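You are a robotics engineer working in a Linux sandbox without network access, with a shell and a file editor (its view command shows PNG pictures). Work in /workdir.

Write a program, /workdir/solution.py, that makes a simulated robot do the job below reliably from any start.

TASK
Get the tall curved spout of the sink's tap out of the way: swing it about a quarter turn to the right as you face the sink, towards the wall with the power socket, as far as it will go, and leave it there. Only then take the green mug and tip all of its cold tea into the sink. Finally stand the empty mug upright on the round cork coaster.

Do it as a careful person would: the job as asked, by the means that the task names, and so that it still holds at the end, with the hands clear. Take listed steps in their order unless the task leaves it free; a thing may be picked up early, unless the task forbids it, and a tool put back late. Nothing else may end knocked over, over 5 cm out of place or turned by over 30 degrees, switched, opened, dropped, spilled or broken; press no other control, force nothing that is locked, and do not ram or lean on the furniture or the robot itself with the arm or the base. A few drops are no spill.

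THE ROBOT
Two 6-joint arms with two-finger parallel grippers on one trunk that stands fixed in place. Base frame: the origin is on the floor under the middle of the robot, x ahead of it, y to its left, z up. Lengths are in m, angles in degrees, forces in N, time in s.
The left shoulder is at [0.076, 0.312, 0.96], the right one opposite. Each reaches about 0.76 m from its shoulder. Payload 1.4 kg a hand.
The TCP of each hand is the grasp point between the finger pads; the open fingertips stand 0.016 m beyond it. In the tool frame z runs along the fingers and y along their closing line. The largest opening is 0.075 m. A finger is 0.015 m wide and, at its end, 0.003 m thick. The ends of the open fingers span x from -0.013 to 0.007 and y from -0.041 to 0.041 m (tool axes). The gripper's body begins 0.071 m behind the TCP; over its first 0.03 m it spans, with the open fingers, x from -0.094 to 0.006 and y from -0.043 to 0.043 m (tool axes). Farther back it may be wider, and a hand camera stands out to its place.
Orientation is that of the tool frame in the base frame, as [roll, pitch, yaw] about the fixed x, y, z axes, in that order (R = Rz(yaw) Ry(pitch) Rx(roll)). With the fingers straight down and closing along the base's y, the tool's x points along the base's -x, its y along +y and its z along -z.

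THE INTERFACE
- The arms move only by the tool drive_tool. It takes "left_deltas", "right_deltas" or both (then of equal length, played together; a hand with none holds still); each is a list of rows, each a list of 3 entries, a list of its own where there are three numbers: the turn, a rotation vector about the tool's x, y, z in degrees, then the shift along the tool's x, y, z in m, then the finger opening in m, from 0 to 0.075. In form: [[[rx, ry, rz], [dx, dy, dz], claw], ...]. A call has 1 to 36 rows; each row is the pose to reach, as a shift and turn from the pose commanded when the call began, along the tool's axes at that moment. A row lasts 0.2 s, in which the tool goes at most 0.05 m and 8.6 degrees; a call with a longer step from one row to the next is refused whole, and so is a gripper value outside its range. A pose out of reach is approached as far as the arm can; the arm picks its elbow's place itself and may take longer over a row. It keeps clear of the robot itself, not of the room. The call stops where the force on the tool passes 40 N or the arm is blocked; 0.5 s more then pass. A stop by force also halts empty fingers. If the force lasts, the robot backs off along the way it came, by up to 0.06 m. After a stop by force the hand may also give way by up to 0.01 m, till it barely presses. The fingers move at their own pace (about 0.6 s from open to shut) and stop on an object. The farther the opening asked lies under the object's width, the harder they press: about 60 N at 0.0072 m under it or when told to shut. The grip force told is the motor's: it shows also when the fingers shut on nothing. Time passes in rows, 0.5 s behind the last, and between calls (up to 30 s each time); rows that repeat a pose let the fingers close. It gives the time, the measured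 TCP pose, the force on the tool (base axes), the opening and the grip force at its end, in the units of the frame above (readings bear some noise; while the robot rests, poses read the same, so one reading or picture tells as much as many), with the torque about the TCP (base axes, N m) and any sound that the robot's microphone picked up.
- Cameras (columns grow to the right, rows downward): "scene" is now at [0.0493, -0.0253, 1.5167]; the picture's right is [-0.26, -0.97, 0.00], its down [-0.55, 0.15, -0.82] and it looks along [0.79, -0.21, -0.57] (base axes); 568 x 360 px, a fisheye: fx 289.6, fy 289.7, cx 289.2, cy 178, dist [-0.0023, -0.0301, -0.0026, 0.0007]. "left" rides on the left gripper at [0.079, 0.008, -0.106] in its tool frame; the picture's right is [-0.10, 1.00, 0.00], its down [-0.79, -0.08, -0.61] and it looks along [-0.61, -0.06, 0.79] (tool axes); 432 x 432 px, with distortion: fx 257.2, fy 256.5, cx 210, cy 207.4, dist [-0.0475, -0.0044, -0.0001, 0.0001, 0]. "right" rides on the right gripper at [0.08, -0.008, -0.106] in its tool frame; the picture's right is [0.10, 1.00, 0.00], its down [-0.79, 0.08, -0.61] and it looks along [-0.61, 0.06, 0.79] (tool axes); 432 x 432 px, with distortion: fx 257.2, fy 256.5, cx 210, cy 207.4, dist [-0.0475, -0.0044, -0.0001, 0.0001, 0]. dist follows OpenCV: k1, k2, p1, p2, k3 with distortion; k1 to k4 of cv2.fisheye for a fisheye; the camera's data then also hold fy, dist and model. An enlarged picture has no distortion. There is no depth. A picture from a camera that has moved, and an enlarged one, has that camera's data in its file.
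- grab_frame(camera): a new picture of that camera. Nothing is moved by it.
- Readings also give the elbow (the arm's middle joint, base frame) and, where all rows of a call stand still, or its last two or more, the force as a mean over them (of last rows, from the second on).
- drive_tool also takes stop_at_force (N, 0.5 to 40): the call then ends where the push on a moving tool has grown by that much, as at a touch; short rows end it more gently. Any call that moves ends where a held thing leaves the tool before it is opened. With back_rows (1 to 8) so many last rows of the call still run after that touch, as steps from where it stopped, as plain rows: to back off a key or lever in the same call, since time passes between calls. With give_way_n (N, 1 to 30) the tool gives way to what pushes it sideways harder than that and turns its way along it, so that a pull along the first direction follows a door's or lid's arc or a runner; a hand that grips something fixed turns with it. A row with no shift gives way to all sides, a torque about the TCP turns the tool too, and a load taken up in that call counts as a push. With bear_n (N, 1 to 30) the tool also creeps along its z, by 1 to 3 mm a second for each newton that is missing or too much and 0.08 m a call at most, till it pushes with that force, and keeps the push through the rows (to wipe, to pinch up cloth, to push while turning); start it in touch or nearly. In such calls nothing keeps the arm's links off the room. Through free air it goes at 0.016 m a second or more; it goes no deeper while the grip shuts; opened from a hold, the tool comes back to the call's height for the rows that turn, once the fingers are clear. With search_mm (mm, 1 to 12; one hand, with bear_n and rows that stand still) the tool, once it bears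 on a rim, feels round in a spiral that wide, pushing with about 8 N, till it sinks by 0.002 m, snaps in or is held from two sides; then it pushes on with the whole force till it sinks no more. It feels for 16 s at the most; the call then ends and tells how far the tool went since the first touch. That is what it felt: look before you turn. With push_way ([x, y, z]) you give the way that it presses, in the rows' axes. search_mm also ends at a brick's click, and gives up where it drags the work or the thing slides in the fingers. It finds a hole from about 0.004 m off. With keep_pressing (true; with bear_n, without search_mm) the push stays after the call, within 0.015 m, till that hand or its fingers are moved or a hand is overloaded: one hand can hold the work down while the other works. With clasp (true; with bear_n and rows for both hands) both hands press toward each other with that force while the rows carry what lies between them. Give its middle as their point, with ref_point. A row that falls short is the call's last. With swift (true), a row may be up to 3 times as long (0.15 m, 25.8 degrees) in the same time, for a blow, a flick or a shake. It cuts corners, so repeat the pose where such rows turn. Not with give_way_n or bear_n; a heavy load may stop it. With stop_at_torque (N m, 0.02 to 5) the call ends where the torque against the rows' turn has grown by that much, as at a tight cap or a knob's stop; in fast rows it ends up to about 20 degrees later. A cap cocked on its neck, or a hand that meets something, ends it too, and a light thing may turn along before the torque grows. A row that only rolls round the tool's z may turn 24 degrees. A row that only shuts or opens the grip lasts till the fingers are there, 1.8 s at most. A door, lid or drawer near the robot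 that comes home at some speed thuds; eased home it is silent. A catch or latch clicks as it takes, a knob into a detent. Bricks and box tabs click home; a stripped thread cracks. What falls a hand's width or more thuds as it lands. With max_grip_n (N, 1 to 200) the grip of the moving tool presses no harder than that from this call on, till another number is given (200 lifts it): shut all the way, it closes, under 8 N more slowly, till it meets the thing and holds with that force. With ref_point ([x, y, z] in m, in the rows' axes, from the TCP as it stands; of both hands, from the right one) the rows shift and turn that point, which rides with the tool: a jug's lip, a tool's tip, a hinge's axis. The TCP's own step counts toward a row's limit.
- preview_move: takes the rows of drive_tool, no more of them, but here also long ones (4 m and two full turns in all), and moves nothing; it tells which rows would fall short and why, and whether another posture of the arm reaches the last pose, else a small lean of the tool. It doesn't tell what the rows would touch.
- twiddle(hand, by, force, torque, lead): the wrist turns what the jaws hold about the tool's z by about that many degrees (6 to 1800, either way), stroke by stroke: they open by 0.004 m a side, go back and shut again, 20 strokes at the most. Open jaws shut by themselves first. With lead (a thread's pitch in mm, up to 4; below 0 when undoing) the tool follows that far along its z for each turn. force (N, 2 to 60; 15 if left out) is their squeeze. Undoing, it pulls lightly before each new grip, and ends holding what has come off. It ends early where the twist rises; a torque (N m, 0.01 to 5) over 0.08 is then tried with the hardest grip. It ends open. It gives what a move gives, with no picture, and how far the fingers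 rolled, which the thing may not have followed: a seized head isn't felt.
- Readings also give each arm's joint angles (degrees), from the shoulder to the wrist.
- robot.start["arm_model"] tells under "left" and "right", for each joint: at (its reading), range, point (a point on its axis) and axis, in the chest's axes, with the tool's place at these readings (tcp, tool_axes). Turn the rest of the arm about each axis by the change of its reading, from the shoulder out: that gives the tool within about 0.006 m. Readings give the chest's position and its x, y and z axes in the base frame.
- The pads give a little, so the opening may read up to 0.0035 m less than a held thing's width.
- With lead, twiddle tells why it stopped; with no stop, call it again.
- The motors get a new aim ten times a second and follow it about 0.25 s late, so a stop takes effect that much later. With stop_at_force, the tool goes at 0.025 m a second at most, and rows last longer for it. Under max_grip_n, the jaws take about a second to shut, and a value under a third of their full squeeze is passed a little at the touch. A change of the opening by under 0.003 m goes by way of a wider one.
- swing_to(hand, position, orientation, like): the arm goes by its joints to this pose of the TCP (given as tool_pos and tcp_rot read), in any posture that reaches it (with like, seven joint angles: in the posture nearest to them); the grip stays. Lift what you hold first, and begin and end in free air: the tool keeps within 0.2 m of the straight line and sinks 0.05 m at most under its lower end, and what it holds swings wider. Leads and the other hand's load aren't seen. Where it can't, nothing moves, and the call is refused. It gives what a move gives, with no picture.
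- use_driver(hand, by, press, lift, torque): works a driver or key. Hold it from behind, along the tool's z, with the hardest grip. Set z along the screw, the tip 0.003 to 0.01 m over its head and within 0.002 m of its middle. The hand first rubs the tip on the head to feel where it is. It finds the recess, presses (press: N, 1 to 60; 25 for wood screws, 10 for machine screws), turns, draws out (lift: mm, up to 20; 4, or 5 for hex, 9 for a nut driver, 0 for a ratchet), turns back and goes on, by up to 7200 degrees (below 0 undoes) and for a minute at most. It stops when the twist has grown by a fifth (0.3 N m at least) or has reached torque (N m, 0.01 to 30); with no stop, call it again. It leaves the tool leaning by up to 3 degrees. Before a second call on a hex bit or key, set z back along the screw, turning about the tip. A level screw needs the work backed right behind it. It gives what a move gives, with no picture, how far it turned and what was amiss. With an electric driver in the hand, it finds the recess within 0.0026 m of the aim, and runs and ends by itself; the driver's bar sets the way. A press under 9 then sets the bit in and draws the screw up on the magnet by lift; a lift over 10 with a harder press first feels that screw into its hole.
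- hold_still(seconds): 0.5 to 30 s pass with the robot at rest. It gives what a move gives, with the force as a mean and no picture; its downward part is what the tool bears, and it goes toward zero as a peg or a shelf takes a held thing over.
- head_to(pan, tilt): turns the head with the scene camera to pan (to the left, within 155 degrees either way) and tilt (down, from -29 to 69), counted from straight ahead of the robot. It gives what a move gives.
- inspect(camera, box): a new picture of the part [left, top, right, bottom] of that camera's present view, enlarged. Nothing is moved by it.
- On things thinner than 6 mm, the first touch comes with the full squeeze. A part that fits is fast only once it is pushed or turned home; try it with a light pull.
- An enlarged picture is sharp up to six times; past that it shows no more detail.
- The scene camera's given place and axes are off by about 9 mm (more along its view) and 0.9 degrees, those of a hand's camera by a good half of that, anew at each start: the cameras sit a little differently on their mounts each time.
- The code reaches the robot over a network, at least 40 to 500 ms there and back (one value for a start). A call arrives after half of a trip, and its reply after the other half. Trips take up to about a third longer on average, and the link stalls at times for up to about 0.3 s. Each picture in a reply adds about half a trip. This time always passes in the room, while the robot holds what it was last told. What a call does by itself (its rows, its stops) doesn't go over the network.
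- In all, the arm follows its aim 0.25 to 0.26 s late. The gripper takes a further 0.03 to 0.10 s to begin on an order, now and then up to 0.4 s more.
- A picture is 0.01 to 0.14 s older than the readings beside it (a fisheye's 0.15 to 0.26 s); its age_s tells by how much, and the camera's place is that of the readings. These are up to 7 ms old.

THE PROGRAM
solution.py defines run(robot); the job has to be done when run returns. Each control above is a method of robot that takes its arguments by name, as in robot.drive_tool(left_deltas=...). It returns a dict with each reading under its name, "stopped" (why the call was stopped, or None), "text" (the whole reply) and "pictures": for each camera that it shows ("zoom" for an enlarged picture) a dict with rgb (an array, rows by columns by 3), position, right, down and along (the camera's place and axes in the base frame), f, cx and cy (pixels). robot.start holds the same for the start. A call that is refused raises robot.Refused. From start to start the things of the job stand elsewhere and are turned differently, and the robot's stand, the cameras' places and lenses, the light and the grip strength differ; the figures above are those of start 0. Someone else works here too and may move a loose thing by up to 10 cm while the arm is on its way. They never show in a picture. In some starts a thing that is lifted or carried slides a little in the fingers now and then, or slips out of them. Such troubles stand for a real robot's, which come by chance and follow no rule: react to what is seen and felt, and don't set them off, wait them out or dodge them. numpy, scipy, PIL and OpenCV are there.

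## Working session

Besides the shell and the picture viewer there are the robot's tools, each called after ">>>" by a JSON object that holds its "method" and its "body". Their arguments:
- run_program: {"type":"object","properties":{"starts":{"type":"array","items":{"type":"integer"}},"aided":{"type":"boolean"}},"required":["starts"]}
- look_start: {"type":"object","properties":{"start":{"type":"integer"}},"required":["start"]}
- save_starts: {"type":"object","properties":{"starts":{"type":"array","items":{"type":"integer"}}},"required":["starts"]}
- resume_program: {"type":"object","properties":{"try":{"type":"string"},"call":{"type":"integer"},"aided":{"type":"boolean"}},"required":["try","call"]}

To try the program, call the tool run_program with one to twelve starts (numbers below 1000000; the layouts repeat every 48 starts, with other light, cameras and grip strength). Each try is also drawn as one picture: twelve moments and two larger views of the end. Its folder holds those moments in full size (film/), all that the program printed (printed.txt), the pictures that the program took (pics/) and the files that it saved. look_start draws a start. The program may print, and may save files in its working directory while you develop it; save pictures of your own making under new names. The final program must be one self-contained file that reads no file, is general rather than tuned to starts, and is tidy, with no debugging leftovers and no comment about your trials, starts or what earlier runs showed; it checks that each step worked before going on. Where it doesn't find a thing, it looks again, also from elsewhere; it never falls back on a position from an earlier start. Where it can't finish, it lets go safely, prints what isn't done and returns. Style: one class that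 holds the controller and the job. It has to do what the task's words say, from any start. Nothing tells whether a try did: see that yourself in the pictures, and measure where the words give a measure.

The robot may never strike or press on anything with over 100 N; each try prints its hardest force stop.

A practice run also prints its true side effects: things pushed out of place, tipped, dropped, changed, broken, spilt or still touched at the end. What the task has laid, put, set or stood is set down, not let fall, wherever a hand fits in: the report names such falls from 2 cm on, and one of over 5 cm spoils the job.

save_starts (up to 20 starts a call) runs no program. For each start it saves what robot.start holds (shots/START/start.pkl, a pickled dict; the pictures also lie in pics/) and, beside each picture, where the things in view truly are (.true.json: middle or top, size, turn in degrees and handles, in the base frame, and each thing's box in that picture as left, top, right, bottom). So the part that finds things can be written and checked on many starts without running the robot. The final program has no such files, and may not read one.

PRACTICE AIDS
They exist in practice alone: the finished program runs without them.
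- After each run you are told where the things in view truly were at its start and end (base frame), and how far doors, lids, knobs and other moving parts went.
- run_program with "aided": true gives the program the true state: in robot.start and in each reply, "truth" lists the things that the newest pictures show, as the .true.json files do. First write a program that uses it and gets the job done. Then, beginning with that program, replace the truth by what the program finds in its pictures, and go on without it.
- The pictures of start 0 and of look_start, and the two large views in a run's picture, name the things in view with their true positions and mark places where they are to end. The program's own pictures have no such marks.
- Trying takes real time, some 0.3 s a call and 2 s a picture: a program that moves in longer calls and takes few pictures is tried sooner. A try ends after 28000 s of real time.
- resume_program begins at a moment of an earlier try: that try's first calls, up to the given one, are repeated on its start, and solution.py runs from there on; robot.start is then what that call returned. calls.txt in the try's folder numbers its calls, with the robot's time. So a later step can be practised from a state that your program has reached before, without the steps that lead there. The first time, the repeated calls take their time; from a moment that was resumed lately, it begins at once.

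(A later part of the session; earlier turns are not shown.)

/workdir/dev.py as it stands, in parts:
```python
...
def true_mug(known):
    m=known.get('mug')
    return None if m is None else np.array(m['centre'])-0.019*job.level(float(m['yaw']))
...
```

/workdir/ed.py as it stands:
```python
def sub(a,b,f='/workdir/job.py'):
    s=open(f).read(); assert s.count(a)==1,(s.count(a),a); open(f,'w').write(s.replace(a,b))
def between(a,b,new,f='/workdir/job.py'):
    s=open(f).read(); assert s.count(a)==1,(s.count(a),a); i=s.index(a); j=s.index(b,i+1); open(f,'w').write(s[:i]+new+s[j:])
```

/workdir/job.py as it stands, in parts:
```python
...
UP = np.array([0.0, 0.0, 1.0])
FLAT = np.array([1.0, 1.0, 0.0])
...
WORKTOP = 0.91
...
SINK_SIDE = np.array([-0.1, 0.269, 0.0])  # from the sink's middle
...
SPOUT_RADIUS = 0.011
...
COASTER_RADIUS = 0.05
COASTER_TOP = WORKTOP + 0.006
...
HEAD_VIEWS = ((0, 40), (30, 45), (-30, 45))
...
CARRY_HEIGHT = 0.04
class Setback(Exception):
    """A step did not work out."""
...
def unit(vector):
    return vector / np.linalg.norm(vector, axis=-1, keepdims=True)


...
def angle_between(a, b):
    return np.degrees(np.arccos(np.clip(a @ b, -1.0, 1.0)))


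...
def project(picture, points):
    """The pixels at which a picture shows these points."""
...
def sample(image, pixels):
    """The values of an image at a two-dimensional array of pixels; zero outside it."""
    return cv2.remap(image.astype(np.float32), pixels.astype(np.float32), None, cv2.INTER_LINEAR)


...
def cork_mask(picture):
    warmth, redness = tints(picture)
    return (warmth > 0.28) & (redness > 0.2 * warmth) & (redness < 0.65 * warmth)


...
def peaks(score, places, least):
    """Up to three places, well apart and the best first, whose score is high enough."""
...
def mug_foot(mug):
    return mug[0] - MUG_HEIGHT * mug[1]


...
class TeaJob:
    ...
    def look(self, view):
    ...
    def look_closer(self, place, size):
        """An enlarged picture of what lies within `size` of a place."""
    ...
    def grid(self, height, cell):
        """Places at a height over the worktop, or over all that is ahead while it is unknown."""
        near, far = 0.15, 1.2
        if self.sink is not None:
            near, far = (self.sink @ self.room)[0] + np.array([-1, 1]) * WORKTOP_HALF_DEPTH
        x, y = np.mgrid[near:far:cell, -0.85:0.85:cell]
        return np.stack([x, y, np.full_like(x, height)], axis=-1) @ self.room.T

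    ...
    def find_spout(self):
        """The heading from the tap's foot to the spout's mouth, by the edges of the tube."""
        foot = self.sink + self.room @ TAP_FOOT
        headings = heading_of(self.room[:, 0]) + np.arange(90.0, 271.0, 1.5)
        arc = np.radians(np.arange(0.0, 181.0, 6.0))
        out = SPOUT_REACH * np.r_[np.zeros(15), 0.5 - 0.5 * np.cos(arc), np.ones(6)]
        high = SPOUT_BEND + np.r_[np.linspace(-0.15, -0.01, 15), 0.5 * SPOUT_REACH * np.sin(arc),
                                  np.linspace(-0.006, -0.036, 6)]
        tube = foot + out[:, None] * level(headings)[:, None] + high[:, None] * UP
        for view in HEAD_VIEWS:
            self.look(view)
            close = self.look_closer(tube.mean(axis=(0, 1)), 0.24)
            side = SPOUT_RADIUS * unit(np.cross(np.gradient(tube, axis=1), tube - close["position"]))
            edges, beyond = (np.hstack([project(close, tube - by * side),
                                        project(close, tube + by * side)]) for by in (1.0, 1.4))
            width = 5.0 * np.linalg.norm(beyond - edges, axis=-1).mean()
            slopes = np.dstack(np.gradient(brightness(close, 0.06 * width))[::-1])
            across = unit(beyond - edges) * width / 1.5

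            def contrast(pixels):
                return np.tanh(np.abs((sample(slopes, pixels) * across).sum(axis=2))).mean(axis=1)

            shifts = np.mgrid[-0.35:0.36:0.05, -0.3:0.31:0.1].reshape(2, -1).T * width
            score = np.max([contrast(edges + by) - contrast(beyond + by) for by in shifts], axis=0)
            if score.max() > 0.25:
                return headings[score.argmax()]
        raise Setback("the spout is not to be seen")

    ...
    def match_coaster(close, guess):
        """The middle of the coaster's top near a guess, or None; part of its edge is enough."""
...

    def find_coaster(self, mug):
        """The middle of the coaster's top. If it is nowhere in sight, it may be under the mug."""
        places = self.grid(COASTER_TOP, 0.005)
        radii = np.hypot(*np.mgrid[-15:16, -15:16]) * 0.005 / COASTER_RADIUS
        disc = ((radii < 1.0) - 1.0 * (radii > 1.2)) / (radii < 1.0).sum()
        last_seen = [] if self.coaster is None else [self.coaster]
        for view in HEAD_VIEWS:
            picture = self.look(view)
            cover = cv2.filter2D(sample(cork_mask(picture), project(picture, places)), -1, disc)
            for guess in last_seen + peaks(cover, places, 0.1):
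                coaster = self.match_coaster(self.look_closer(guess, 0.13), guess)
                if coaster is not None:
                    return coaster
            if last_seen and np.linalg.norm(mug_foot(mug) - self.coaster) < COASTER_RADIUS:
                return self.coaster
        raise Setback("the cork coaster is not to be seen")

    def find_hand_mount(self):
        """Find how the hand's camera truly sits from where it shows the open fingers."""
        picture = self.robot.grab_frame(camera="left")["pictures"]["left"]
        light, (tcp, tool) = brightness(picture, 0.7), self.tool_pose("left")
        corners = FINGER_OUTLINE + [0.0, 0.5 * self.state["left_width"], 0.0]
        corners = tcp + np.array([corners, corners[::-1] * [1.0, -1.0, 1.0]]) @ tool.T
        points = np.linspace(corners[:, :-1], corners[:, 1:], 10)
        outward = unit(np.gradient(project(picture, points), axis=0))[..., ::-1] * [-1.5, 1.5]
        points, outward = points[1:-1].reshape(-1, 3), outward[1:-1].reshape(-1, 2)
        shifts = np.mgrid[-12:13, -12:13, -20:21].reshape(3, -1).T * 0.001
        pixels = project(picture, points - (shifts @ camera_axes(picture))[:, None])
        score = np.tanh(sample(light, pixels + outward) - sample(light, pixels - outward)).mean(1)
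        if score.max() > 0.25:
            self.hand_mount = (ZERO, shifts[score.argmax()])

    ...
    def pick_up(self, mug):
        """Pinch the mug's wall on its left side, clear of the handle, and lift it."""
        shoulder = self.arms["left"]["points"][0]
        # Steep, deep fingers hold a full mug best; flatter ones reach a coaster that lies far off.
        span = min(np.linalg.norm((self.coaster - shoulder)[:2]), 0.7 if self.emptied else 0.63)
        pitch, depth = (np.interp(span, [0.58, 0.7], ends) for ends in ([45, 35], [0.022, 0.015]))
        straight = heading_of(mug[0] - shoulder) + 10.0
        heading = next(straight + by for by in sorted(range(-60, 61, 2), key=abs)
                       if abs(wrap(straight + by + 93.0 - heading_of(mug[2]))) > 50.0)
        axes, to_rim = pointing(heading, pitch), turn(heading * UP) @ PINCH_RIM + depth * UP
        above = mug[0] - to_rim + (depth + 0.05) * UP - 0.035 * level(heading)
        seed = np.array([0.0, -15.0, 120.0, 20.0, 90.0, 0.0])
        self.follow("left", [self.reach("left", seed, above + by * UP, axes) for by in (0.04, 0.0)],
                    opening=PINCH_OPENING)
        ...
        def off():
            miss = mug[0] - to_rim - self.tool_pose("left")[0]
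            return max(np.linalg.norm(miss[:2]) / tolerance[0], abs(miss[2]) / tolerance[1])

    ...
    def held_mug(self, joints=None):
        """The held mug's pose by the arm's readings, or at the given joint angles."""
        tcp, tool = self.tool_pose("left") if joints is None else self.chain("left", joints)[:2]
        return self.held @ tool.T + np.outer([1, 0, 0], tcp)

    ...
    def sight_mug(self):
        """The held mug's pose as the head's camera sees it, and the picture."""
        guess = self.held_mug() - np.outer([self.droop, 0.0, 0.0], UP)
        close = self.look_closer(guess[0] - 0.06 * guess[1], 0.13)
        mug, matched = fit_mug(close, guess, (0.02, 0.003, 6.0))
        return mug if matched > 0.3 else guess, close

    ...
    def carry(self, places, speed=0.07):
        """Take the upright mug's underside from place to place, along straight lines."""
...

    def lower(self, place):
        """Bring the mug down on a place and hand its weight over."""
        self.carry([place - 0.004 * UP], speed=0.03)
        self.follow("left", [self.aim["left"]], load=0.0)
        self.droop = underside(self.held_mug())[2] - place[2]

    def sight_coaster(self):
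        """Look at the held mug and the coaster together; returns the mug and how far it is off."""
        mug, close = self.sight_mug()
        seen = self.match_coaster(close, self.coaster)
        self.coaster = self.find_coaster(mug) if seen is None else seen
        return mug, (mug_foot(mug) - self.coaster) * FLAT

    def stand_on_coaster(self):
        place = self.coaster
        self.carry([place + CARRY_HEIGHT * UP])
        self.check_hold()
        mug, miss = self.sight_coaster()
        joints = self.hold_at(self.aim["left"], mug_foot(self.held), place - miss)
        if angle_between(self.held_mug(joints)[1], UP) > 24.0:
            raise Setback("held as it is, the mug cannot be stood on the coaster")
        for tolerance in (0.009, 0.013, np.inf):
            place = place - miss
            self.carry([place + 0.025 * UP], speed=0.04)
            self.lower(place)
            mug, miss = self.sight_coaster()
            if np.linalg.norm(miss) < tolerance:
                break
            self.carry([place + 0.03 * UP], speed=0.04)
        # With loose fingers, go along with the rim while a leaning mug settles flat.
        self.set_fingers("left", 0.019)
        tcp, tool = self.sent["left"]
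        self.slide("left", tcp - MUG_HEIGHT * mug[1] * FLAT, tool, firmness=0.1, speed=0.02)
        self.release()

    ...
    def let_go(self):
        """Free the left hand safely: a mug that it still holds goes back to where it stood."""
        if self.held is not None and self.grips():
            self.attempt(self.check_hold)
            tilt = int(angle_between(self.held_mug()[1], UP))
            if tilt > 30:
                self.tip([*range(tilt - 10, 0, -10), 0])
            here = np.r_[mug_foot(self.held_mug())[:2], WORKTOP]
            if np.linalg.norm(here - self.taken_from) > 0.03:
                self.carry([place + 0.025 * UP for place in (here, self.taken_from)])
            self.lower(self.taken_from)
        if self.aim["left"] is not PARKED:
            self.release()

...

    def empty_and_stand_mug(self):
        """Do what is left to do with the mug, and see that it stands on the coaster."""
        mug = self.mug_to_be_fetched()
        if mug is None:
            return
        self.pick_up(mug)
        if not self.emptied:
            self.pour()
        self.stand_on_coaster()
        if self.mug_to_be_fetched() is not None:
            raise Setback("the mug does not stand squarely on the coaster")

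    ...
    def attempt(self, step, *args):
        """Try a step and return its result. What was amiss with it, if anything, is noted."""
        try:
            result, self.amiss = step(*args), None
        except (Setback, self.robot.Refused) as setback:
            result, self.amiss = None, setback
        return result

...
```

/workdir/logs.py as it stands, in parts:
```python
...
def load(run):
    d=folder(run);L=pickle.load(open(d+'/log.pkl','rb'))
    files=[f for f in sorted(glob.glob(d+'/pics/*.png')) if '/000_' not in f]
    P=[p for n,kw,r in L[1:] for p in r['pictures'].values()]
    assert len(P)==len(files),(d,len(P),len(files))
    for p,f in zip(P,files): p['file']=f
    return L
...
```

```bash
cd /workdir && cat sol_dev.py; echo ------; cat sol_fault.py; echo ------; cat t_c.py; echo -----; cat ed.py; echo ----; cat summ.py; echo ---; cat tr.sh; echo ---; cat dev.py
```

```text
import sys; sys.path.insert(0,'/workdir')
import dev
def run(robot): dev.main(robot)
------
import sys; sys.path.insert(0,'/workdir')
import dev,job,numpy as np
class S(job.TeaJob):
    n=0
    def mug_to_be_fetched(self):
        mug=super().mug_to_be_fetched()
        self.n+=1
        if self.n==1:
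            yaw=abs(int(self.robot.known['mug']['yaw']));rng=np.random.default_rng(yaw)
            self.mode=MODES.get(yaw,'A')
            self.shift=rng.uniform(0.03,0.1)*job.level(rng.uniform(0,360))
            if self.mode=='C': self.shift*=0.6
            mug=mug.copy();mug[0]+=self.shift
            self.robot.say('FAULT',self.mode,self.shift)
            if self.mode in 'CD':
                real=job.fit_mug
                def once(p,m,s):
                    job.fit_mug=real;return m,0.9
                job.fit_mug=once
        return mug
    def stand_on_coaster(self):
        if self.mode:
            self.mode=None;self.coaster=self.coaster+0.09*job.unit(self.shift)*[-abs(np.sign(self.shift[0]))*np.sign(self.shift[0]),1,0];self.robot.say('FAULT coaster',self.coaster)
        super().stand_on_coaster()
MODES={52:'A',63:'C',166:'D',111:'A',56:'C',32:'D'}
def run(robot): dev.main(robot,S)
------
import sys,glob,job,cv2,numpy as np
from logs import *
from job import *
from multiprocessing import Pool
def score(close,guess):
    cork = cv2.GaussianBlur(cork_mask(close).astype(np.float32), (0, 0), 2.0)
    shifts = np.mgrid[-0.045:0.045:0.0015, -0.045:0.045:0.0015, 0:1].reshape(3, -1, 1)
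    middles = guess + shifts.transpose(1, 2, 0)
    core = middles - 0.5 * (COASTER_TOP - WORKTOP) * UP
    spokes = level(np.arange(0.0, 360.0, 5.0))
    inner, outer = (sample(cork, project(close, core + (COASTER_RADIUS + gap) * spokes)) for gap in (-0.003, 0.004))
    edge = (inner - 2.0 * outer).mean(axis=1)
    return edge.max(),middles[edge.argmax(),0]
def one(run):
    try: L=load(run)
    except Exception as e: return run+' x'
    o=[];first=None
    for i,(n,kw,r) in enumerate(L):
        if n=='inspect' and ('sight_coaster' in r['who'] or 'find_coaster' in r['who']):
            p=remounted(pic(L,i),*r['mount']);t=np.array(r['known']['coaster']['top'])
            px=project(p,t);h,w=p['rgb'].shape[:2]
            if 0.15*w<px[0]<0.85*w and 0.1*h<px[1]<0.9*h:
                s,m=score(p,t);first=m if first is None else first;o.append(f"{r['who'][0]}{s:.2f}/{np.linalg.norm(m-first)*1000:.0f}")
            else:
                g=p['position']+p['along']*(COASTER_TOP-p['position'][2])/p['along'][2]
                o.append(f"FALSE{score(p,g)[0]:.2f}")
    return run+' '+' '.join(o)
runs=[f"{r}:{d.split('start')[1]}" for r in sys.argv[1:] for d in sorted(glob.glob(f'runs/{int(r):03d}_*'))]
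with Pool(4) as P: print('\n'.join(P.map(one,runs)))
-----
def sub(a,b,f='/workdir/job.py'):
    s=open(f).read(); assert s.count(a)==1,(s.count(a),a); open(f,'w').write(s.replace(a,b))
def between(a,b,new,f='/workdir/job.py'):
    s=open(f).read(); assert s.count(a)==1,(s.count(a),a); i=s.index(a); j=s.index(b,i+1); open(f,'w').write(s[:i]+new+s[j:])
----
import sys,glob,re
from logs import *
import job,dev
for d in sorted(glob.glob(f'runs/{int(sys.argv[1]):03d}_*'),key=lambda d:int(d.split('start')[1])):
    s=d.split('start')[1];T=open(d+'/trace.txt').read();L=pickle.load(open(d+'/log.pkl','rb'));K=L[-1][2]['known']
    off=((dev.true_mug(K)-K['coaster']['top'])*1000).round()[:2] if 'mug' in K else ''
    print(s,'calls',len(L),'off',off,'spout',K['tap spout'].get('now'),re.findall(r'(?:find_spout|\d push_spout) ([\d.]+|True|False)\n',T),'tea',re.findall(r'tea_in_sight (\S+)',T),'sight',[' '.join(str(round(float(x)*1000)) for x in m.split()[:2]) for m in re.findall(r'sight_coaster \[(.*)\]',T)])
    print('    held',' '.join(f'{float(a):.0f}/{b}' for a,b in re.findall(r'depth (\S+) pitch (\S+)',T)))
    for m in re.findall(r'((?:SETBACK|REFUSED).*)',T): print('    ',m[:150])
---
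#!/bin/bash
sed -z 's/\n      err/ err/g' /workdir/runs/$(printf %03d $((10#$1)))_start${2:-*}/trace.txt | sed -E 's/ +/ /g; s/\[ /[/g; s/ \]/]/g'
---
import copy,sys,pickle,traceback,time,numpy as np
import job
np.set_printoptions(precision=3,suppress=True,linewidth=200)
SKIP=('run','w','drive','follow','main','persist','empty_and_stand_mug','g','slide','attempt')
def true_mug(known):
    m=known.get('mug')
    return None if m is None else np.array(m['centre'])-0.019*job.level(float(m['yaw']))
class Proxy:
    def __init__(s,rb):
        s.rb=rb;s.start=rb.start;s.Refused=rb.Refused;s.log=[('start',{},s.strip(rb.start))];s.last=rb.start;s.out=open('trace.txt','w');s.known={}
        s.upd(rb.start)
    def upd(s,r):
        for t in r.get('truth',[]):
            if t['name']=='coaster' and 'top' not in t: continue
            if t['name']!='mug' or t['centre'][1]>-0.45: s.known[t['name']]=t
    def strip(s,r):
        r=dict(r);r['pictures']={k:{a:b for a,b in p.items() if a!='rgb'} for k,p in r.get('pictures',{}).items()};return r
    def say(s,*a): print(*a,file=s.out,flush=True)
    def __getattr__(s,n):
        f=getattr(s.rb,n)
        def g(**kw):
            who='<'.join(x.name for x in traceback.extract_stack()[-2::-1] if x.filename.endswith(('job.py','dev.py')) and x.name not in SKIP)
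            s.log[-1][2]['J']=copy.deepcopy({k:v for k,v in s.J.__dict__.items() if k not in('robot','state','scene','arms','amiss') and not callable(v)})
            try: r=f(**kw)
            except s.Refused as e: s.say('REFUSED',n,who,e);raise
            s.last=r;s.upd(r);q=s.strip(r);q['who']=who;q['known']=dict(s.known);q['mount']=s.J.mount;q['hand_mount']=s.J.hand_mount;s.log.append((n,kw,q))
            if n in('drive_tool',):
                h=kw.get('hand') or ('left' if 'left_deltas' in kw else 'right')
                ex=[l for l in r['text'].split('\n') if not l.startswith(('left_','right_','chest','head','time_s','truth')) and 'joints allow' not in l and 'stops so far' not in l and not (r['stopped'] and r['stopped'] in l)]
                m=s.known.get('mug',{})
                s.say(len(s.log)-1,who,h[0],np.array(r[h+'_tool_pos']),'w',round(r[h+'_width']*1000,1),'q',np.delete(np.round(r[h+'_joint angles']),2).astype(int),*((s.known.get('tap spout',{}).get('now'),) if 'spout' in who else (true_mug(s.known),m.get('tilt'))) if s.known else '',r['stopped'] or '',ex or '')
            return r
        return g
def mugs(m): return f"{m[0].round(3)} lean{np.degrees(m[1][:2]).round()} h{job.heading_of(m[2]):.0f}"
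def trace(J,px,names):
    for n in names:
        O=J if hasattr(J,n) else job
        def mk(n,f):
            def w(*a,**k):
                r=f(*a,**k);i=len(px.log)-1
                if n=='note_hold':
                    h=J.held;ah=job.unit(np.cross([0,1,0],h[1]))
                    px.say('   held ahead %.0f left %.0f depth %.1f pitch %.0f side %.0f'%(h[0]@ah*1000,h[0][1]*1000,h[0]@h[1]*1000,np.degrees(np.arctan2(-h[1][2],-h[1][0])),np.degrees(h[1][1])))
                elif n=='drive': px.say('      err',((J.tool_pose(a[0])[0]-J.chain(a[0],J.aim[a[0]])[0])*1000).round().astype(int))
                elif n=='fit_mug':
                    px.log[-1][2].setdefault('fits',[]).append((np.array(a[1]),a[2],np.array(r[0]),r[1]));px.say('  ',i,'fit',mugs(r[0]),'m%.2f'%r[1])
                elif n=='sight_coaster': px.say('  ',i,n,r[1].round(3),'droop',round(J.droop,3))
                elif n=='find_hand_mount': px.say('  ',i,n,J.hand_mount[1])
                elif n=='find_mug': px.say('  ',i,n,mugs(r),'foot',job.mug_foot(r),'true',true_mug(px.known),px.known.get('mug',{}).get('yaw'))
                else: px.say('  ',i,n,np.round(r,3) if isinstance(r,(float,np.floating,np.ndarray)) else r)
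                return r
            return w
        setattr(O,n,mk(n,getattr(O,n)))
def main(robot,cls=job.TeaJob):
    px=Proxy(robot);J=px.J=cls(px)
    job.Setback.__init__=lambda s,m:(Exception.__init__(s,m),px.say('SETBACK',m))[0]
    trace(J,px,['drive','fit_mug','find_mug','match_coaster','note_hold','find_spout','find_sink','tea_in_sight','sight_coaster','push_spout','find_hand_mount'])
    try: J.run()
    finally: pickle.dump(px.log,open('log.pkl','wb'))
def resume(robot,run,call,then):
    import logs
    L=pickle.load(open(logs.folder(run)+'/log.pkl','rb'));st=robot.start
    px=Proxy(robot);px.start=L[0][2];J=px.J=job.TeaJob(px);J.__dict__.update(L[call][2]['J'])
    J.state=st if 'left_tool_pos' in st else [r for _,_,r in L[:call+1] if 'left_tool_pos' in r][-1]
    px.known=dict(L[call][2]['known'])
    job.Setback.__init__=lambda s,m:(Exception.__init__(s,m),px.say('SETBACK',m))[0]
    trace(J,px,['drive','fit_mug','find_mug','match_coaster','note_hold','find_spout','find_sink','tea_in_sight','sight_coaster','push_spout','find_hand_mount'])
    try: then(J,px)
    finally: pickle.dump(px.log,open('log.pkl','wb'))
```

```bash
cd /workdir && cp job.py job_v4.py && cat > e.py <<'EOF'
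from ed import *
between('    def find_coaster(self, mug):','    def find_hand_mount(self):','''    def find_coaster(self, mug):
        """The middle of the coaster's top, in plain sight or showing from under the mug."""
        places = self.grid(COASTER_TOP, 0.005)
        radii = np.hypot(*np.mgrid[-15:16, -15:16]) * 0.005 / COASTER_RADIUS
        disc = ((radii < 1.0) - 1.0 * (radii > 1.2)) / (radii < 1.0).sum()
        for view in HEAD_VIEWS:
            picture = self.look(view)
            cover = cv2.filter2D(sample(cork_mask(picture), project(picture, places)), -1, disc)
            for guess in [*peaks(cover, places, 0.1), np.r_[mug_foot(mug)[:2], COASTER_TOP]]:
                coaster = self.match_coaster(self.look_closer(guess, 0.13), guess)
                if coaster is not None:
                    return coaster
        raise Setback("the cork coaster is not to be seen")

''')
sub('''        span = min(np.linalg.norm((self.coaster - shoulder)[:2]), 0.7 if self.emptied else 0.63)
''','''        goal = mug[0] if self.coaster is None else self.coaster
        span = min(np.linalg.norm((goal - shoulder)[:2]), 0.7 if self.emptied else 0.63)
''')
sub('''    def lower(self, place):
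''','''    def carry_across(self, place, height):
        """Bring the mug to a height where it is, then take it over a place on the worktop."""
        here = np.r_[mug_foot(self.held_mug())[:2], WORKTOP]
        self.carry([here + height * UP, place + height * UP])

    def lower(self, place):
''')
between('    def sight_coaster(self):','        self.carry([place + CARRY_HEIGHT * UP])','''    def uncover_coaster(self):
        """Find a coaster that has been lost sight of, taking the mug aside in case it hides it."""
        if self.coaster is None:
            self.coaster = self.attempt(self.find_coaster, self.held_mug())
        if self.coaster is None:
            self.carry_across(self.sink + self.room @ SINK_SIDE, CARRY_HEIGHT)
            self.coaster = self.find_coaster(self.held_mug())

    def sight_coaster(self):
        """Look at the held mug and the coaster together; returns the mug and how far it is off."""
        mug, close = self.sight_mug()
        self.coaster = self.match_coaster(close, self.coaster)
        self.uncover_coaster()
        return mug, (mug_foot(mug) - self.coaster) * FLAT

    def stand_on_coaster(self):
        self.uncover_coaster()
        place = self.coaster
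''')
sub('''            here = np.r_[mug_foot(self.held_mug())[:2], WORKTOP]
            if np.linalg.norm(here - self.taken_from) > 0.03:
                self.carry([place + 0.025 * UP for place in (here, self.taken_from)])
''','''            if np.linalg.norm((mug_foot(self.held_mug()) - self.taken_from)[:2]) > 0.03:
                self.carry_across(self.taken_from, 0.025)
''')
between('''        self.coaster = self.find_coaster(mug)
        miss =''','    def empty_and_stand_mug','''        self.coaster = self.attempt(self.find_coaster, mug)
        if not self.emptied or self.coaster is None:
            return mug
        miss = np.linalg.norm((mug_foot(mug) - self.coaster)[:2])
        return None if miss < 0.02 and angle_between(mug[1], UP) < 8.0 else mug

''')
EOF
python3 e.py && python3 -c "import job" && awk 'length>100{print FILENAME": "FNR}' job.py; cp sol_fault.py solution.py
```

```text
job.py: 512
```

>>> {"method": "run_program", "body": {"starts": [48,103,49,51], "aided": true}}

```text
start 48: the program ran to its end; ended at 176 s after 102 calls; force stops 0; side effects: none; picture: runs/029_start48/film.png
truly, at the start (base frame, m): tap spout middle [0.811, -0.137, 1.182], turned to -30.0 degrees (shut 0.0, open 60.0); mug middle [0.469, 0.153, 0.957], turned 52.0 degrees; sink bowl middle [0.644, -0.176, 0.752], turned -90.0 degrees; coaster top [0.651, 0.224, 0.916], turned -98.0 degrees; kitchen scale tare button middle [0.442, 0.525, 0.929], slid to -0.0 (shut 0.0, open 0.002); sponge middle [0.448, 0.38, 0.926]; kitchen scale middle [0.528, 0.58, 0.919], turned -90.0 degrees; tap lever middle [0.878, -0.235, 0.982], turned to -0.0 degrees (shut 0.0, open 40.0); tumbler middle [0.628, 0.333, 0.956], turned -90.0 degrees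; top service counter drawer middle [0.575, 0.493, 0.779], slid to 0.0 (shut 0.0, open 0.475); mug middle [0.488, -0.74, 0.957], turned -120.0 degrees
truly, at the end (base frame, m): tap spout middle [0.839, -0.243, 1.182], turned to 60.0 degrees (shut 0.0, open 60.0); mug middle [0.665, 0.23, 0.963], turned 35.0 degrees; sink bowl middle [0.644, -0.176, 0.752], turned -90.0 degrees; coaster top [0.651, 0.224, 0.916], turned -98.0 degrees; sponge middle [0.448, 0.38, 0.926]; kitchen scale middle [0.528, 0.58, 0.919], turned -90.0 degrees; mug middle [0.488, -0.74, 0.957], turned -120.0 degrees
truly, parts that move: tap spout turns from 0 (shut) to 60 (open) degrees: -30 at the start, -30 to 60 on the way, 60 at the end; kitchen scale tare button slides from 0 (shut) to 2 (open) mm: -0 at the start, -0 to -0 on the way, -0 at the end; tap lever turns from 0 (shut) to 40 (open) degrees: -0 at the start, -0 to -0 on the way, -0 at the end; top service counter drawer slides from 0 (shut) to 475 (open) mm: 0 at the start, 0 to 0 on the way, 0 at the end; spray bottle trigger turns from 0 (shut) to 20 (open) degrees: -0 at the start, -0 to -0 on the way, -0 at the end; second service counter drawer slides from 0 (shut) to 475 (open) mm: 0 at the start, 0 to 0 on the way, 0 at the end

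start 103: the program ran to its end; ended at 229 s after 147 calls; force stops 0; side effects: none; picture: runs/029_start103/film.png
truly, at the start (base frame, m): tap spout middle [0.811, -0.087, 1.182], turned to -30.0 degrees (shut 0.0, open 60.0); mug middle [0.394, 0.207, 0.957], turned -32.0 degrees; sink bowl middle [0.644, -0.126, 0.752], turned -90.0 degrees; coaster top [0.651, 0.228, 0.916], turned -93.0 degrees; sponge middle [0.448, 0.43, 0.926]; kitchen scale middle [0.528, 0.63, 0.919], turned -90.0 degrees; mug middle [0.488, -0.69, 0.957], turned -120.0 degrees; tumbler middle [0.628, 0.488, 0.956], turned -90.0 degrees; tap lever middle [0.878, -0.185, 0.982], turned to -0.0 degrees (shut 0.0, open 40.0); top service counter drawer middle [0.575, 0.543, 0.779], slid to 0.0 (shut 0.0, open 0.475)
truly, at the end (base frame, m): tap spout middle [0.839, -0.193, 1.182], turned to 60.0 degrees (shut 0.0, open 60.0); mug middle [0.664, 0.222, 0.963], turned -15.0 degrees; sink bowl middle [0.644, -0.126, 0.752], turned -90.0 degrees; sponge middle [0.448, 0.43, 0.926]; mug middle [0.488, -0.69, 0.957], turned -120.0 degrees; kitchen scale middle [0.528, 0.63, 0.919], turned -90.0 degrees; tumbler middle [0.628, 0.488, 0.956], turned -90.0 degrees
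truly, parts that move: tap spout turns from 0 (shut) to 60 (open) degrees: -30 at the start, -30 to 60 on the way, 60 at the end; tap lever turns from 0 (shut) to 40 (open) degrees: -0 at the start, -0 to -0 on the way, -0 at the end; top service counter drawer slides from 0 (shut) to 475 (open) mm: 0 at the start, 0 to 0 on the way, 0 at the end; kitchen scale tare button slides from 0 (shut) to 2 (open) mm: -0 at the start, -0 to -0 on the way, -0 at the end; second service counter drawer slides from 0 (shut) to 475 (open) mm: 0 at the start, 0 to 0 on the way, 0 at the end

start 49: the program ran to its end; ended at 128 s after 71 calls; force stops 0; side effects: none; picture: runs/029_start49/film.png
truly, at the start (base frame, m): tap spout middle [0.811, -0.137, 1.182], turned to -30.0 degrees (shut 0.0, open 60.0); mug middle [0.393, 0.178, 0.957], turned 63.0 degrees; sink bowl middle [0.644, -0.176, 0.752], turned -90.0 degrees; coaster top [0.642, 0.184, 0.916], turned 119.0 degrees; kitchen scale tare button middle [0.442, 0.525, 0.929], slid to -0.0 (shut 0.0, open 0.002); sponge middle [0.448, 0.38, 0.926]; kitchen scale middle [0.528, 0.58, 0.919], turned -90.0 degrees; tap lever middle [0.878, -0.235, 0.982], turned to -0.0 degrees (shut 0.0, open 40.0); top service counter drawer middle [0.575, 0.493, 0.779], slid to 0.0 (shut 0.0, open 0.475); tumbler middle [0.628, 0.325, 0.956], turned -90.0 degrees; mug middle [0.488, -0.74, 0.957], turned -120.0 degrees
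truly, at the end (base frame, m): tap spout middle [0.839, -0.243, 1.182], turned to 60.0 degrees (shut 0.0, open 60.0); mug middle [0.644, 0.199, 0.963], turned 55.0 degrees; sink bowl middle [0.644, -0.176, 0.752], turned -90.0 degrees; coaster top [0.642, 0.184, 0.916], turned 120.0 degrees; sponge middle [0.448, 0.38, 0.926]; mug middle [0.488, -0.74, 0.957], turned -120.0 degrees; kitchen scale middle [0.528, 0.58, 0.919], turned -90.0 degrees
truly, parts that move: tap spout turns from 0 (shut) to 60 (open) degrees: -30 at the start, -30 to 60 on the way, 60 at the end; kitchen scale tare button slides from 0 (shut) to 2 (open) mm: -0 at the start, -0 to -0 on the way, -0 at the end; tap lever turns from 0 (shut) to 40 (open) degrees: -0 at the start, -0 to -0 on the way, -0 at the end; top service counter drawer slides from 0 (shut) to 475 (open) mm: 0 at the start, 0 to 0 on the way, 0 at the end

start 51: the program ran to its end; ended at 174 s after 95 calls; force stops 0; side effects: none; picture: runs/029_start51/film.png
truly, at the start (base frame, m): tap spout middle [0.811, -0.037, 1.182], turned to -30.0 degrees (shut 0.0, open 60.0); mug middle [0.415, 0.306, 0.957], turned 111.0 degrees; sink bowl middle [0.644, -0.076, 0.752], turned -90.0 degrees; coaster top [0.596, 0.255, 0.916], turned -39.0 degrees; sponge middle [0.448, 0.48, 0.926]; kitchen scale middle [0.528, 0.68, 0.919], turned -90.0 degrees; tumbler middle [0.628, 0.524, 0.956], turned -90.0 degrees; tap lever middle [0.878, -0.135, 0.982], turned to -0.0 degrees (shut 0.0, open 40.0); coaster middle [0.596, 0.255, 0.913], turned -39.0 degrees; mug middle [0.488, -0.64, 0.957], turned -120.0 degrees; top service counter drawer middle [0.575, 0.593, 0.779], slid to 0.0 (shut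 0.0, open 0.475)
truly, at the end (base frame, m): tap spout middle [0.839, -0.143, 1.182], turned to 60.0 degrees (shut 0.0, open 60.0); mug middle [0.58, 0.26, 0.963], turned 148.0 degrees; sink bowl middle [0.644, -0.076, 0.752], turned -90.0 degrees; sponge middle [0.448, 0.48, 0.926]; mug middle [0.488, -0.64, 0.957], turned -120.0 degrees; kitchen scale middle [0.528, 0.68, 0.919], turned -90.0 degrees; teapot lid middle [0.507, -0.844, 1.039], turned -100.0 degrees; tumbler middle [0.628, 0.524, 0.956], turned -90.0 degrees; teapot middle [0.508, -0.84, 0.969], turned -100.0 degrees
truly, parts that move: tap spout turns from 0 (shut) to 60 (open) degrees: -30 at the start, -30 to 60 on the way, 60 at the end; tap lever turns from 0 (shut) to 40 (open) degrees: -0 at the start, -0 to -0 on the way, -0 at the end; top service counter drawer slides from 0 (shut) to 475 (open) mm: 0 at the start, 0 to 0 on the way, 0 at the end; kitchen scale tare button slides from 0 (shut) to 2 (open) mm: -0 at the start, -0 to -0 on the way, -0 at the end
```

```bash
cd /workdir && python3 summ.py 29; ./tr.sh 29 103 | grep -n -A45 'FAULT coaster' | cut -c1-220
```

```text
48 calls 103 off [-2. -5.] spout 60.0 ['150.0', 'True', '240.0'] tea ['0.0'] sight ['-79 -32', '2 -2']
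    held 21/43 21/45 21/45 21/44 22/45 21/44 22/46
     SETBACK the mug has been moved
     SETBACK the cork coaster is not to be seen
49 calls 72 off [-9. -1.] spout 60.0 ['150.0', 'True', '240.0'] tea ['0.0'] sight ['-84 -8', '-4 0']
    held 17/41 18/42 16/49 16/48 17/54 14/55 14/55
51 calls 96 off [-1. -4.] spout 60.0 ['151.5', 'False', '183.0', 'True', '244.5'] tea ['0.0'] sight ['-42 72', '8 7', '3 -2']
    held 22/46 22/47 22/51 22/52 24/55 22/55 22/55
     SETBACK the mug has been moved
103 calls 148 off [-6. -1.] spout 60.0 ['150.0', 'True', '240.0'] tea ['0.0'] sight ['-86 -41', '16 3', '-6 4', '-9 7', '-3 0']
    held 26/44 26/44 26/51 26/51 27/55 22/63 22/63 25/45 26/48 26/48 27/49
     SETBACK the cork coaster is not to be seen
     SETBACK the mug does not stand squarely on the coaster
57:FAULT coaster [0.568 0.188 0.916]
58-58 carry<stand_on_coaster l [0.565 0.225 1.051] w 7.5 q [10 35 46 63 96 9] [0.564 0.191 1.012] 4 err [3 -1 11]
59- 59 fit [0.561 0.19 1.075] lean[-9. 3.] h-21 m0.98
60- held ahead -0 left -35 depth 21.9 pitch 63 side 3
61- 60 fit [0.556 0.19 1.063] lean[-4. 1.] h-21 m0.94
62- 60 match_coaster None
63- 62 match_coaster None
64- 63 match_coaster None
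65- 64 match_coaster None
66- 65 match_coaster None
67- 69 match_coaster None
68- 70 match_coaster None
69- 71 match_coaster None
70- 72 match_coaster None
71- 76 match_coaster None
72-SETBACK the cork coaster is not to be seen
73-77 carry<carry_across<uncover_coaster<sight_coaster<stand_on_coaster l [0.553 0.183 1.05] w 7.5 q [14 35 46 64 94 4] [0.546 0.155 1.011] 3 err [5 2 17]
74- 81 match_coaster None
75- 82 match_coaster [0.648 0.229 0.916]
76- 82 sight_coaster [-0.086 -0.041 0.] droop 0.009
77-83 carry<stand_on_coaster l [0.628 0.266 1.053] w 7.2 q [5 40 43 51 98 14] [0.641 0.23 1.015] 18 err [0 -1 28]
78-84 carry<lower<stand_on_coaster l [0.634 0.265 1.028] w 7.2 q [5 43 43 50 98 14] [0.646 0.23 0.99] 16 err [3 -1 31]
79-85 lower<stand_on_coaster l [0.634 0.264 1.016] w 6.2 q [5 45 42 52 98 14] [0.649 0.23 0.976] 17 err [3 -3 19]
80- 86 fit [0.635 0.231 1.016] lean[-17. 1.] h-12 m0.93
81- 86 match_coaster [0.648 0.227 0.916]
82- 86 sight_coaster [0.016 0.003 0.] droop 0.024
83-87 carry<stand_on_coaster l [0.625 0.267 1.057] w 6.3 q [5 39 45 50 98 15] [0.643 0.232 1.017] 21 err [0 0 13]
84-88 carry<stand_on_coaster l [0.615 0.266 1.057] w 6.3 q [5 38 46 52 98 14] [0.632 0.233 1.016] 20 err [2 2 15]
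85-89 carry<lower<stand_on_coaster l [0.618 0.264 1.039] w 6.3 q [5 40 45 53 98 14] [0.633 0.232 0.999] 18 err [0 0 27]
86-90 lower<stand_on_coaster l [0.615 0.264 1.018] w 6.3 q [5 42 44 55 97 14] [0.629 0.231 0.976] 14 err [-2 -1 5]
87- 91 fit [0.619 0.232 1.017] lean[-14. 0.] h-12 m0.98
88- 91 match_coaster [0.648 0.228 0.916]
89- 91 sight_coaster [-0.006 0.004 0.] droop 0.026
90-92 set_fingers<stand_on_coaster l [0.621 0.263 1.031] w 19.4 q [5 42 42 54 97 14] [0.627 0.232 0.963] 0 err [4 -1 18]
91-93 stand_on_coaster l [0.646 0.26 1.043] w 19.4 q [5 43 41 48 97 13] [0.627 0.232 0.963] 0 err [5 -3 30]
92-94 set_fingers<release<stand_on_coaster l [0.648 0.26 1.039] w 28.4 q [5 44 42 47 97 13] [0.628 0.234 0.964] 1 err [8 -3 27]
93-95 release<stand_on_coaster l [0.641 0.262 1.103] w 28.4 q [5 36 45 43 97 13] [0.628 0.234 0.963] 0 err [0 -2 16]
94-96 release<stand_on_coaster l [0.497 0.246 1.154] w 28.4 q [9 13 59 62 100 16] [0.628 0.234 0.963] 0 err [-4 2 7]
95-97 park<release<stand_on_coaster l [0.245 0.527 1.131] w 28.4 q [-56 -25 101 52 81 1] [0.628 0.234 0.963] 0 err [-5 1 -29]
96- 100 fit [0.632 0.235 1.007] lean[0. -0.] h0 m1.00
97- 100 fit [0.63 0.235 1.009] lean[0. -0.] h-3 m1.00
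98- 100 find_mug [0.63 0.235 1.009] lean[0. -0.] h-3 foot [0.63 0.235 0.914] true [0.628 0.234 0.963] -5.0
99- 102 match_coaster None
100- 103 match_coaster None
101- 104 match_coaster None
102- 105 match_coaster [0.649 0.227 0.916]
```

View /workdir/runs/029_start103/film.png

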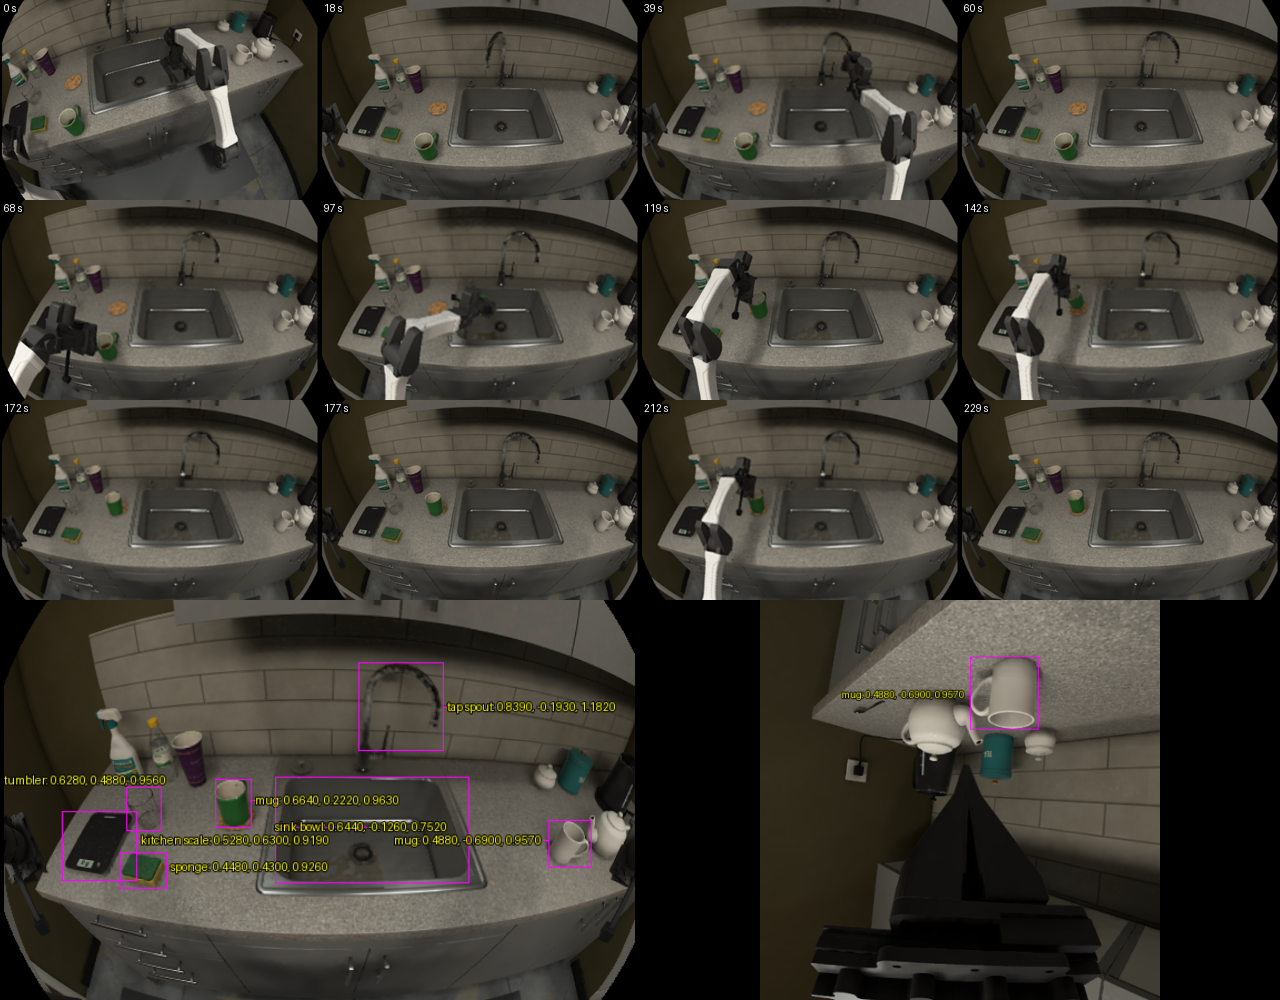

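```bash
cd /workdir && cat > t_s.py <<'EOF'
import sys,glob,pickle,numpy as np,job,dev
rows=[]
for d in sorted(glob.glob('runs/0[12]*')):
    if int(d[5:8])<16: continue
    try: L=pickle.load(open(d+'/log.pkl','rb'))
    except Exception: continue
    for i,(n,kw,r) in enumerate(L):
        if r.get('who','').startswith('set_fingers<stand_on_coaster'):
            j=max(k for k in range(i) if 'fits' in L[k][2]);mug=L[j][2]['fits'][-1][2]
            k=min(k for k in range(i,len(L)) if 'park' in L[k][2]['who'])
            a=dev.true_mug(L[i-1][2]['known']);b=dev.true_mug(L[k][2]['known']);c=np.array(L[k][2]['known']['coaster']['top'])
            lean=mug[1][:2];t=np.linalg.norm(lean)
            mv=(b-a)[:2]@lean/t
            rows.append((np.degrees(t),d[5:],L[i-1][2]['known']['mug'].get('tilt'),round(mv*1000,1),round(0.0475*t*1000,1),((b-c)[:2]*1000).round(),round((b-c)[:2]@lean/t*1000)))
for r in sorted(rows,key=lambda r:r[0]):
    if r[0]>4: print('%.0f'%r[0],*r[1:])
print(len(rows), np.mean([r[5] for r in rows if r[0]<=4],0),np.std([r[5] for r in rows if r[0]<=4],0))
EOF
python3 t_s.py
```

```text
4 022_start1 4 -3.2 3.6 [-6. -1.] 6
5 028_start48 5 -4.5 4.2 [-79. -37.] -56
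5 029_start49 5 -4.2 4.3 [-9. -1.] 9
6 022_start8 6 -4.9 4.8 [-5.  5.] 4
6 028_start103 6 -6.4 4.8 [-79. -35.] -49
7 021_start9 7 -3.9 6.0 [-4.  4.] 4
7 021_start1 7 -5.2 6.0 [-1. -1.] 1
8 022_start10 8 -6.1 6.6 [-1.  4.] 1
9 022_start13 8 -2.3 7.1 [-11.   9.] 13
10 024_start28 10 -6.3 8.1 [1. 8.] 0
11 024_start70 10 -6.2 8.8 [-7.  6.] 8
11 028_start49 11 -4.4 9.1 [-15.  -2.] 14
13 021_start105 13 -10.7 10.5 [2. 6.] 0
14 029_start103 14 1.1 11.7 [-24.   6.] 24
14 019_start20 14 -14.2 11.9 [-5.  3.] 4
14 028_start50 15 -11.9 11.9 [-2. -2.] 2
14 019_start12 14 -11.9 11.9 [-2.  4.] 2
15 028_start53 15 -12.7 12.3 [0. 2.] 0
15 022_start5 15 -7.7 12.4 [-2.  0.] 2
19 024_start60 19 -14.9 15.9 [-4.  0.] 4
20 024_start68 20 -19.3 16.9 [6. 7.] -6
24 021_start54 25 -24.3 19.8 [13.  1.] -12
46 [-0.792 -0.542] [2.677 2.101]
```

```bash
cd /workdir && cat > e.py <<'EOF'
from ed import *
sub('''            side = SPOUT_RADIUS * unit(np.cross(np.gradient(tube, axis=1), tube - close["position"]))
''','''            sight = tube - close["position"]
            side = SPOUT_RADIUS * unit(np.cross(np.gradient(tube, axis=1), sight))
''')
sub('return None if miss < 0.02 and angle_between','return None if miss < 0.016 and angle_between')
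EOF
python3 e.py; awk 'length>100{print FILENAME": "FNR}' job.py; python3 -m pyflakes job.py 2>&1 | head; python3 - <<'EOF'
import re
s=open('/workdir/job.py').read()
names=set(re.findall(r'^([A-Z_]+) =',s,re.M))|set(re.findall(r'def (\w+)',s))
print([n for n in names if len(re.findall(r'\b'+n+r'\b',s))<2])
EOF
cp job.py solution.py
```

```text
python3.13: No module named pyflakes
['__init__']
```

>>> {"method": "run_program", "body": {"starts": [98]}}

```text
start 98: the program ran to its end; ended at 178 s after 101 calls; force stops 0; side effects: none; picture: runs/030_start98/film.png
truly, at the start (base frame, m): tap spout middle [0.811, -0.137, 1.182], turned to -30.0 degrees (shut 0.0, open 60.0); mug middle [0.451, 0.184, 0.957], turned 166.0 degrees; sink bowl middle [0.644, -0.176, 0.752], turned -90.0 degrees; coaster top [0.608, 0.256, 0.916], turned 177.0 degrees; kitchen scale tare button middle [0.442, 0.525, 0.929], slid to -0.0 (shut 0.0, open 0.002); sponge middle [0.448, 0.38, 0.926]; kitchen scale middle [0.528, 0.58, 0.919], turned -90.0 degrees; tap lever middle [0.878, -0.235, 0.982], turned to -0.0 degrees (shut 0.0, open 40.0); top service counter drawer middle [0.575, 0.493, 0.779], slid to 0.0 (shut 0.0, open 0.475); mug middle [0.488, -0.74, 0.957], turned -120.0 degrees; coaster middle [0.608, 0.256, 0.913], turned 177.0 degrees; tumbler middle [0.659, 0.37, 0.956], turned -90.0 degrees
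truly, at the end (base frame, m): tap spout middle [0.839, -0.243, 1.182], turned to 60.0 degrees (shut 0.0, open 60.0); mug middle [0.586, 0.252, 0.963], turned -169.0 degrees; sink bowl middle [0.644, -0.176, 0.752], turned -90.0 degrees; sponge middle [0.448, 0.38, 0.926]; kitchen scale middle [0.528, 0.58, 0.919], turned -90.0 degrees; mug middle [0.488, -0.74, 0.957], turned -120.0 degrees
truly, parts that move: tap spout turns from 0 (shut) to 60 (open) degrees: -30 at the start, -30 to 60 on the way, 60 at the end; kitchen scale tare button slides from 0 (shut) to 2 (open) mm: -0 at the start, -0 to -0 on the way, -0 at the end; tap lever turns from 0 (shut) to 40 (open) degrees: -0 at the start, -0 to -0 on the way, -0 at the end; top service counter drawer slides from 0 (shut) to 475 (open) mm: 0 at the start, 0 to 0 on the way, 0 at the end; second service counter drawer slides from 0 (shut) to 475 (open) mm: 0 at the start, 0 to 0 on the way, 0 at the end; spray bottle trigger turns from 0 (shut) to 20 (open) degrees: -0 at the start, -0 to -0 on the way, -0 at the end
```

```bash
cd /workdir && cp sol_dev.py solution.py
```

```text
(no output)
```

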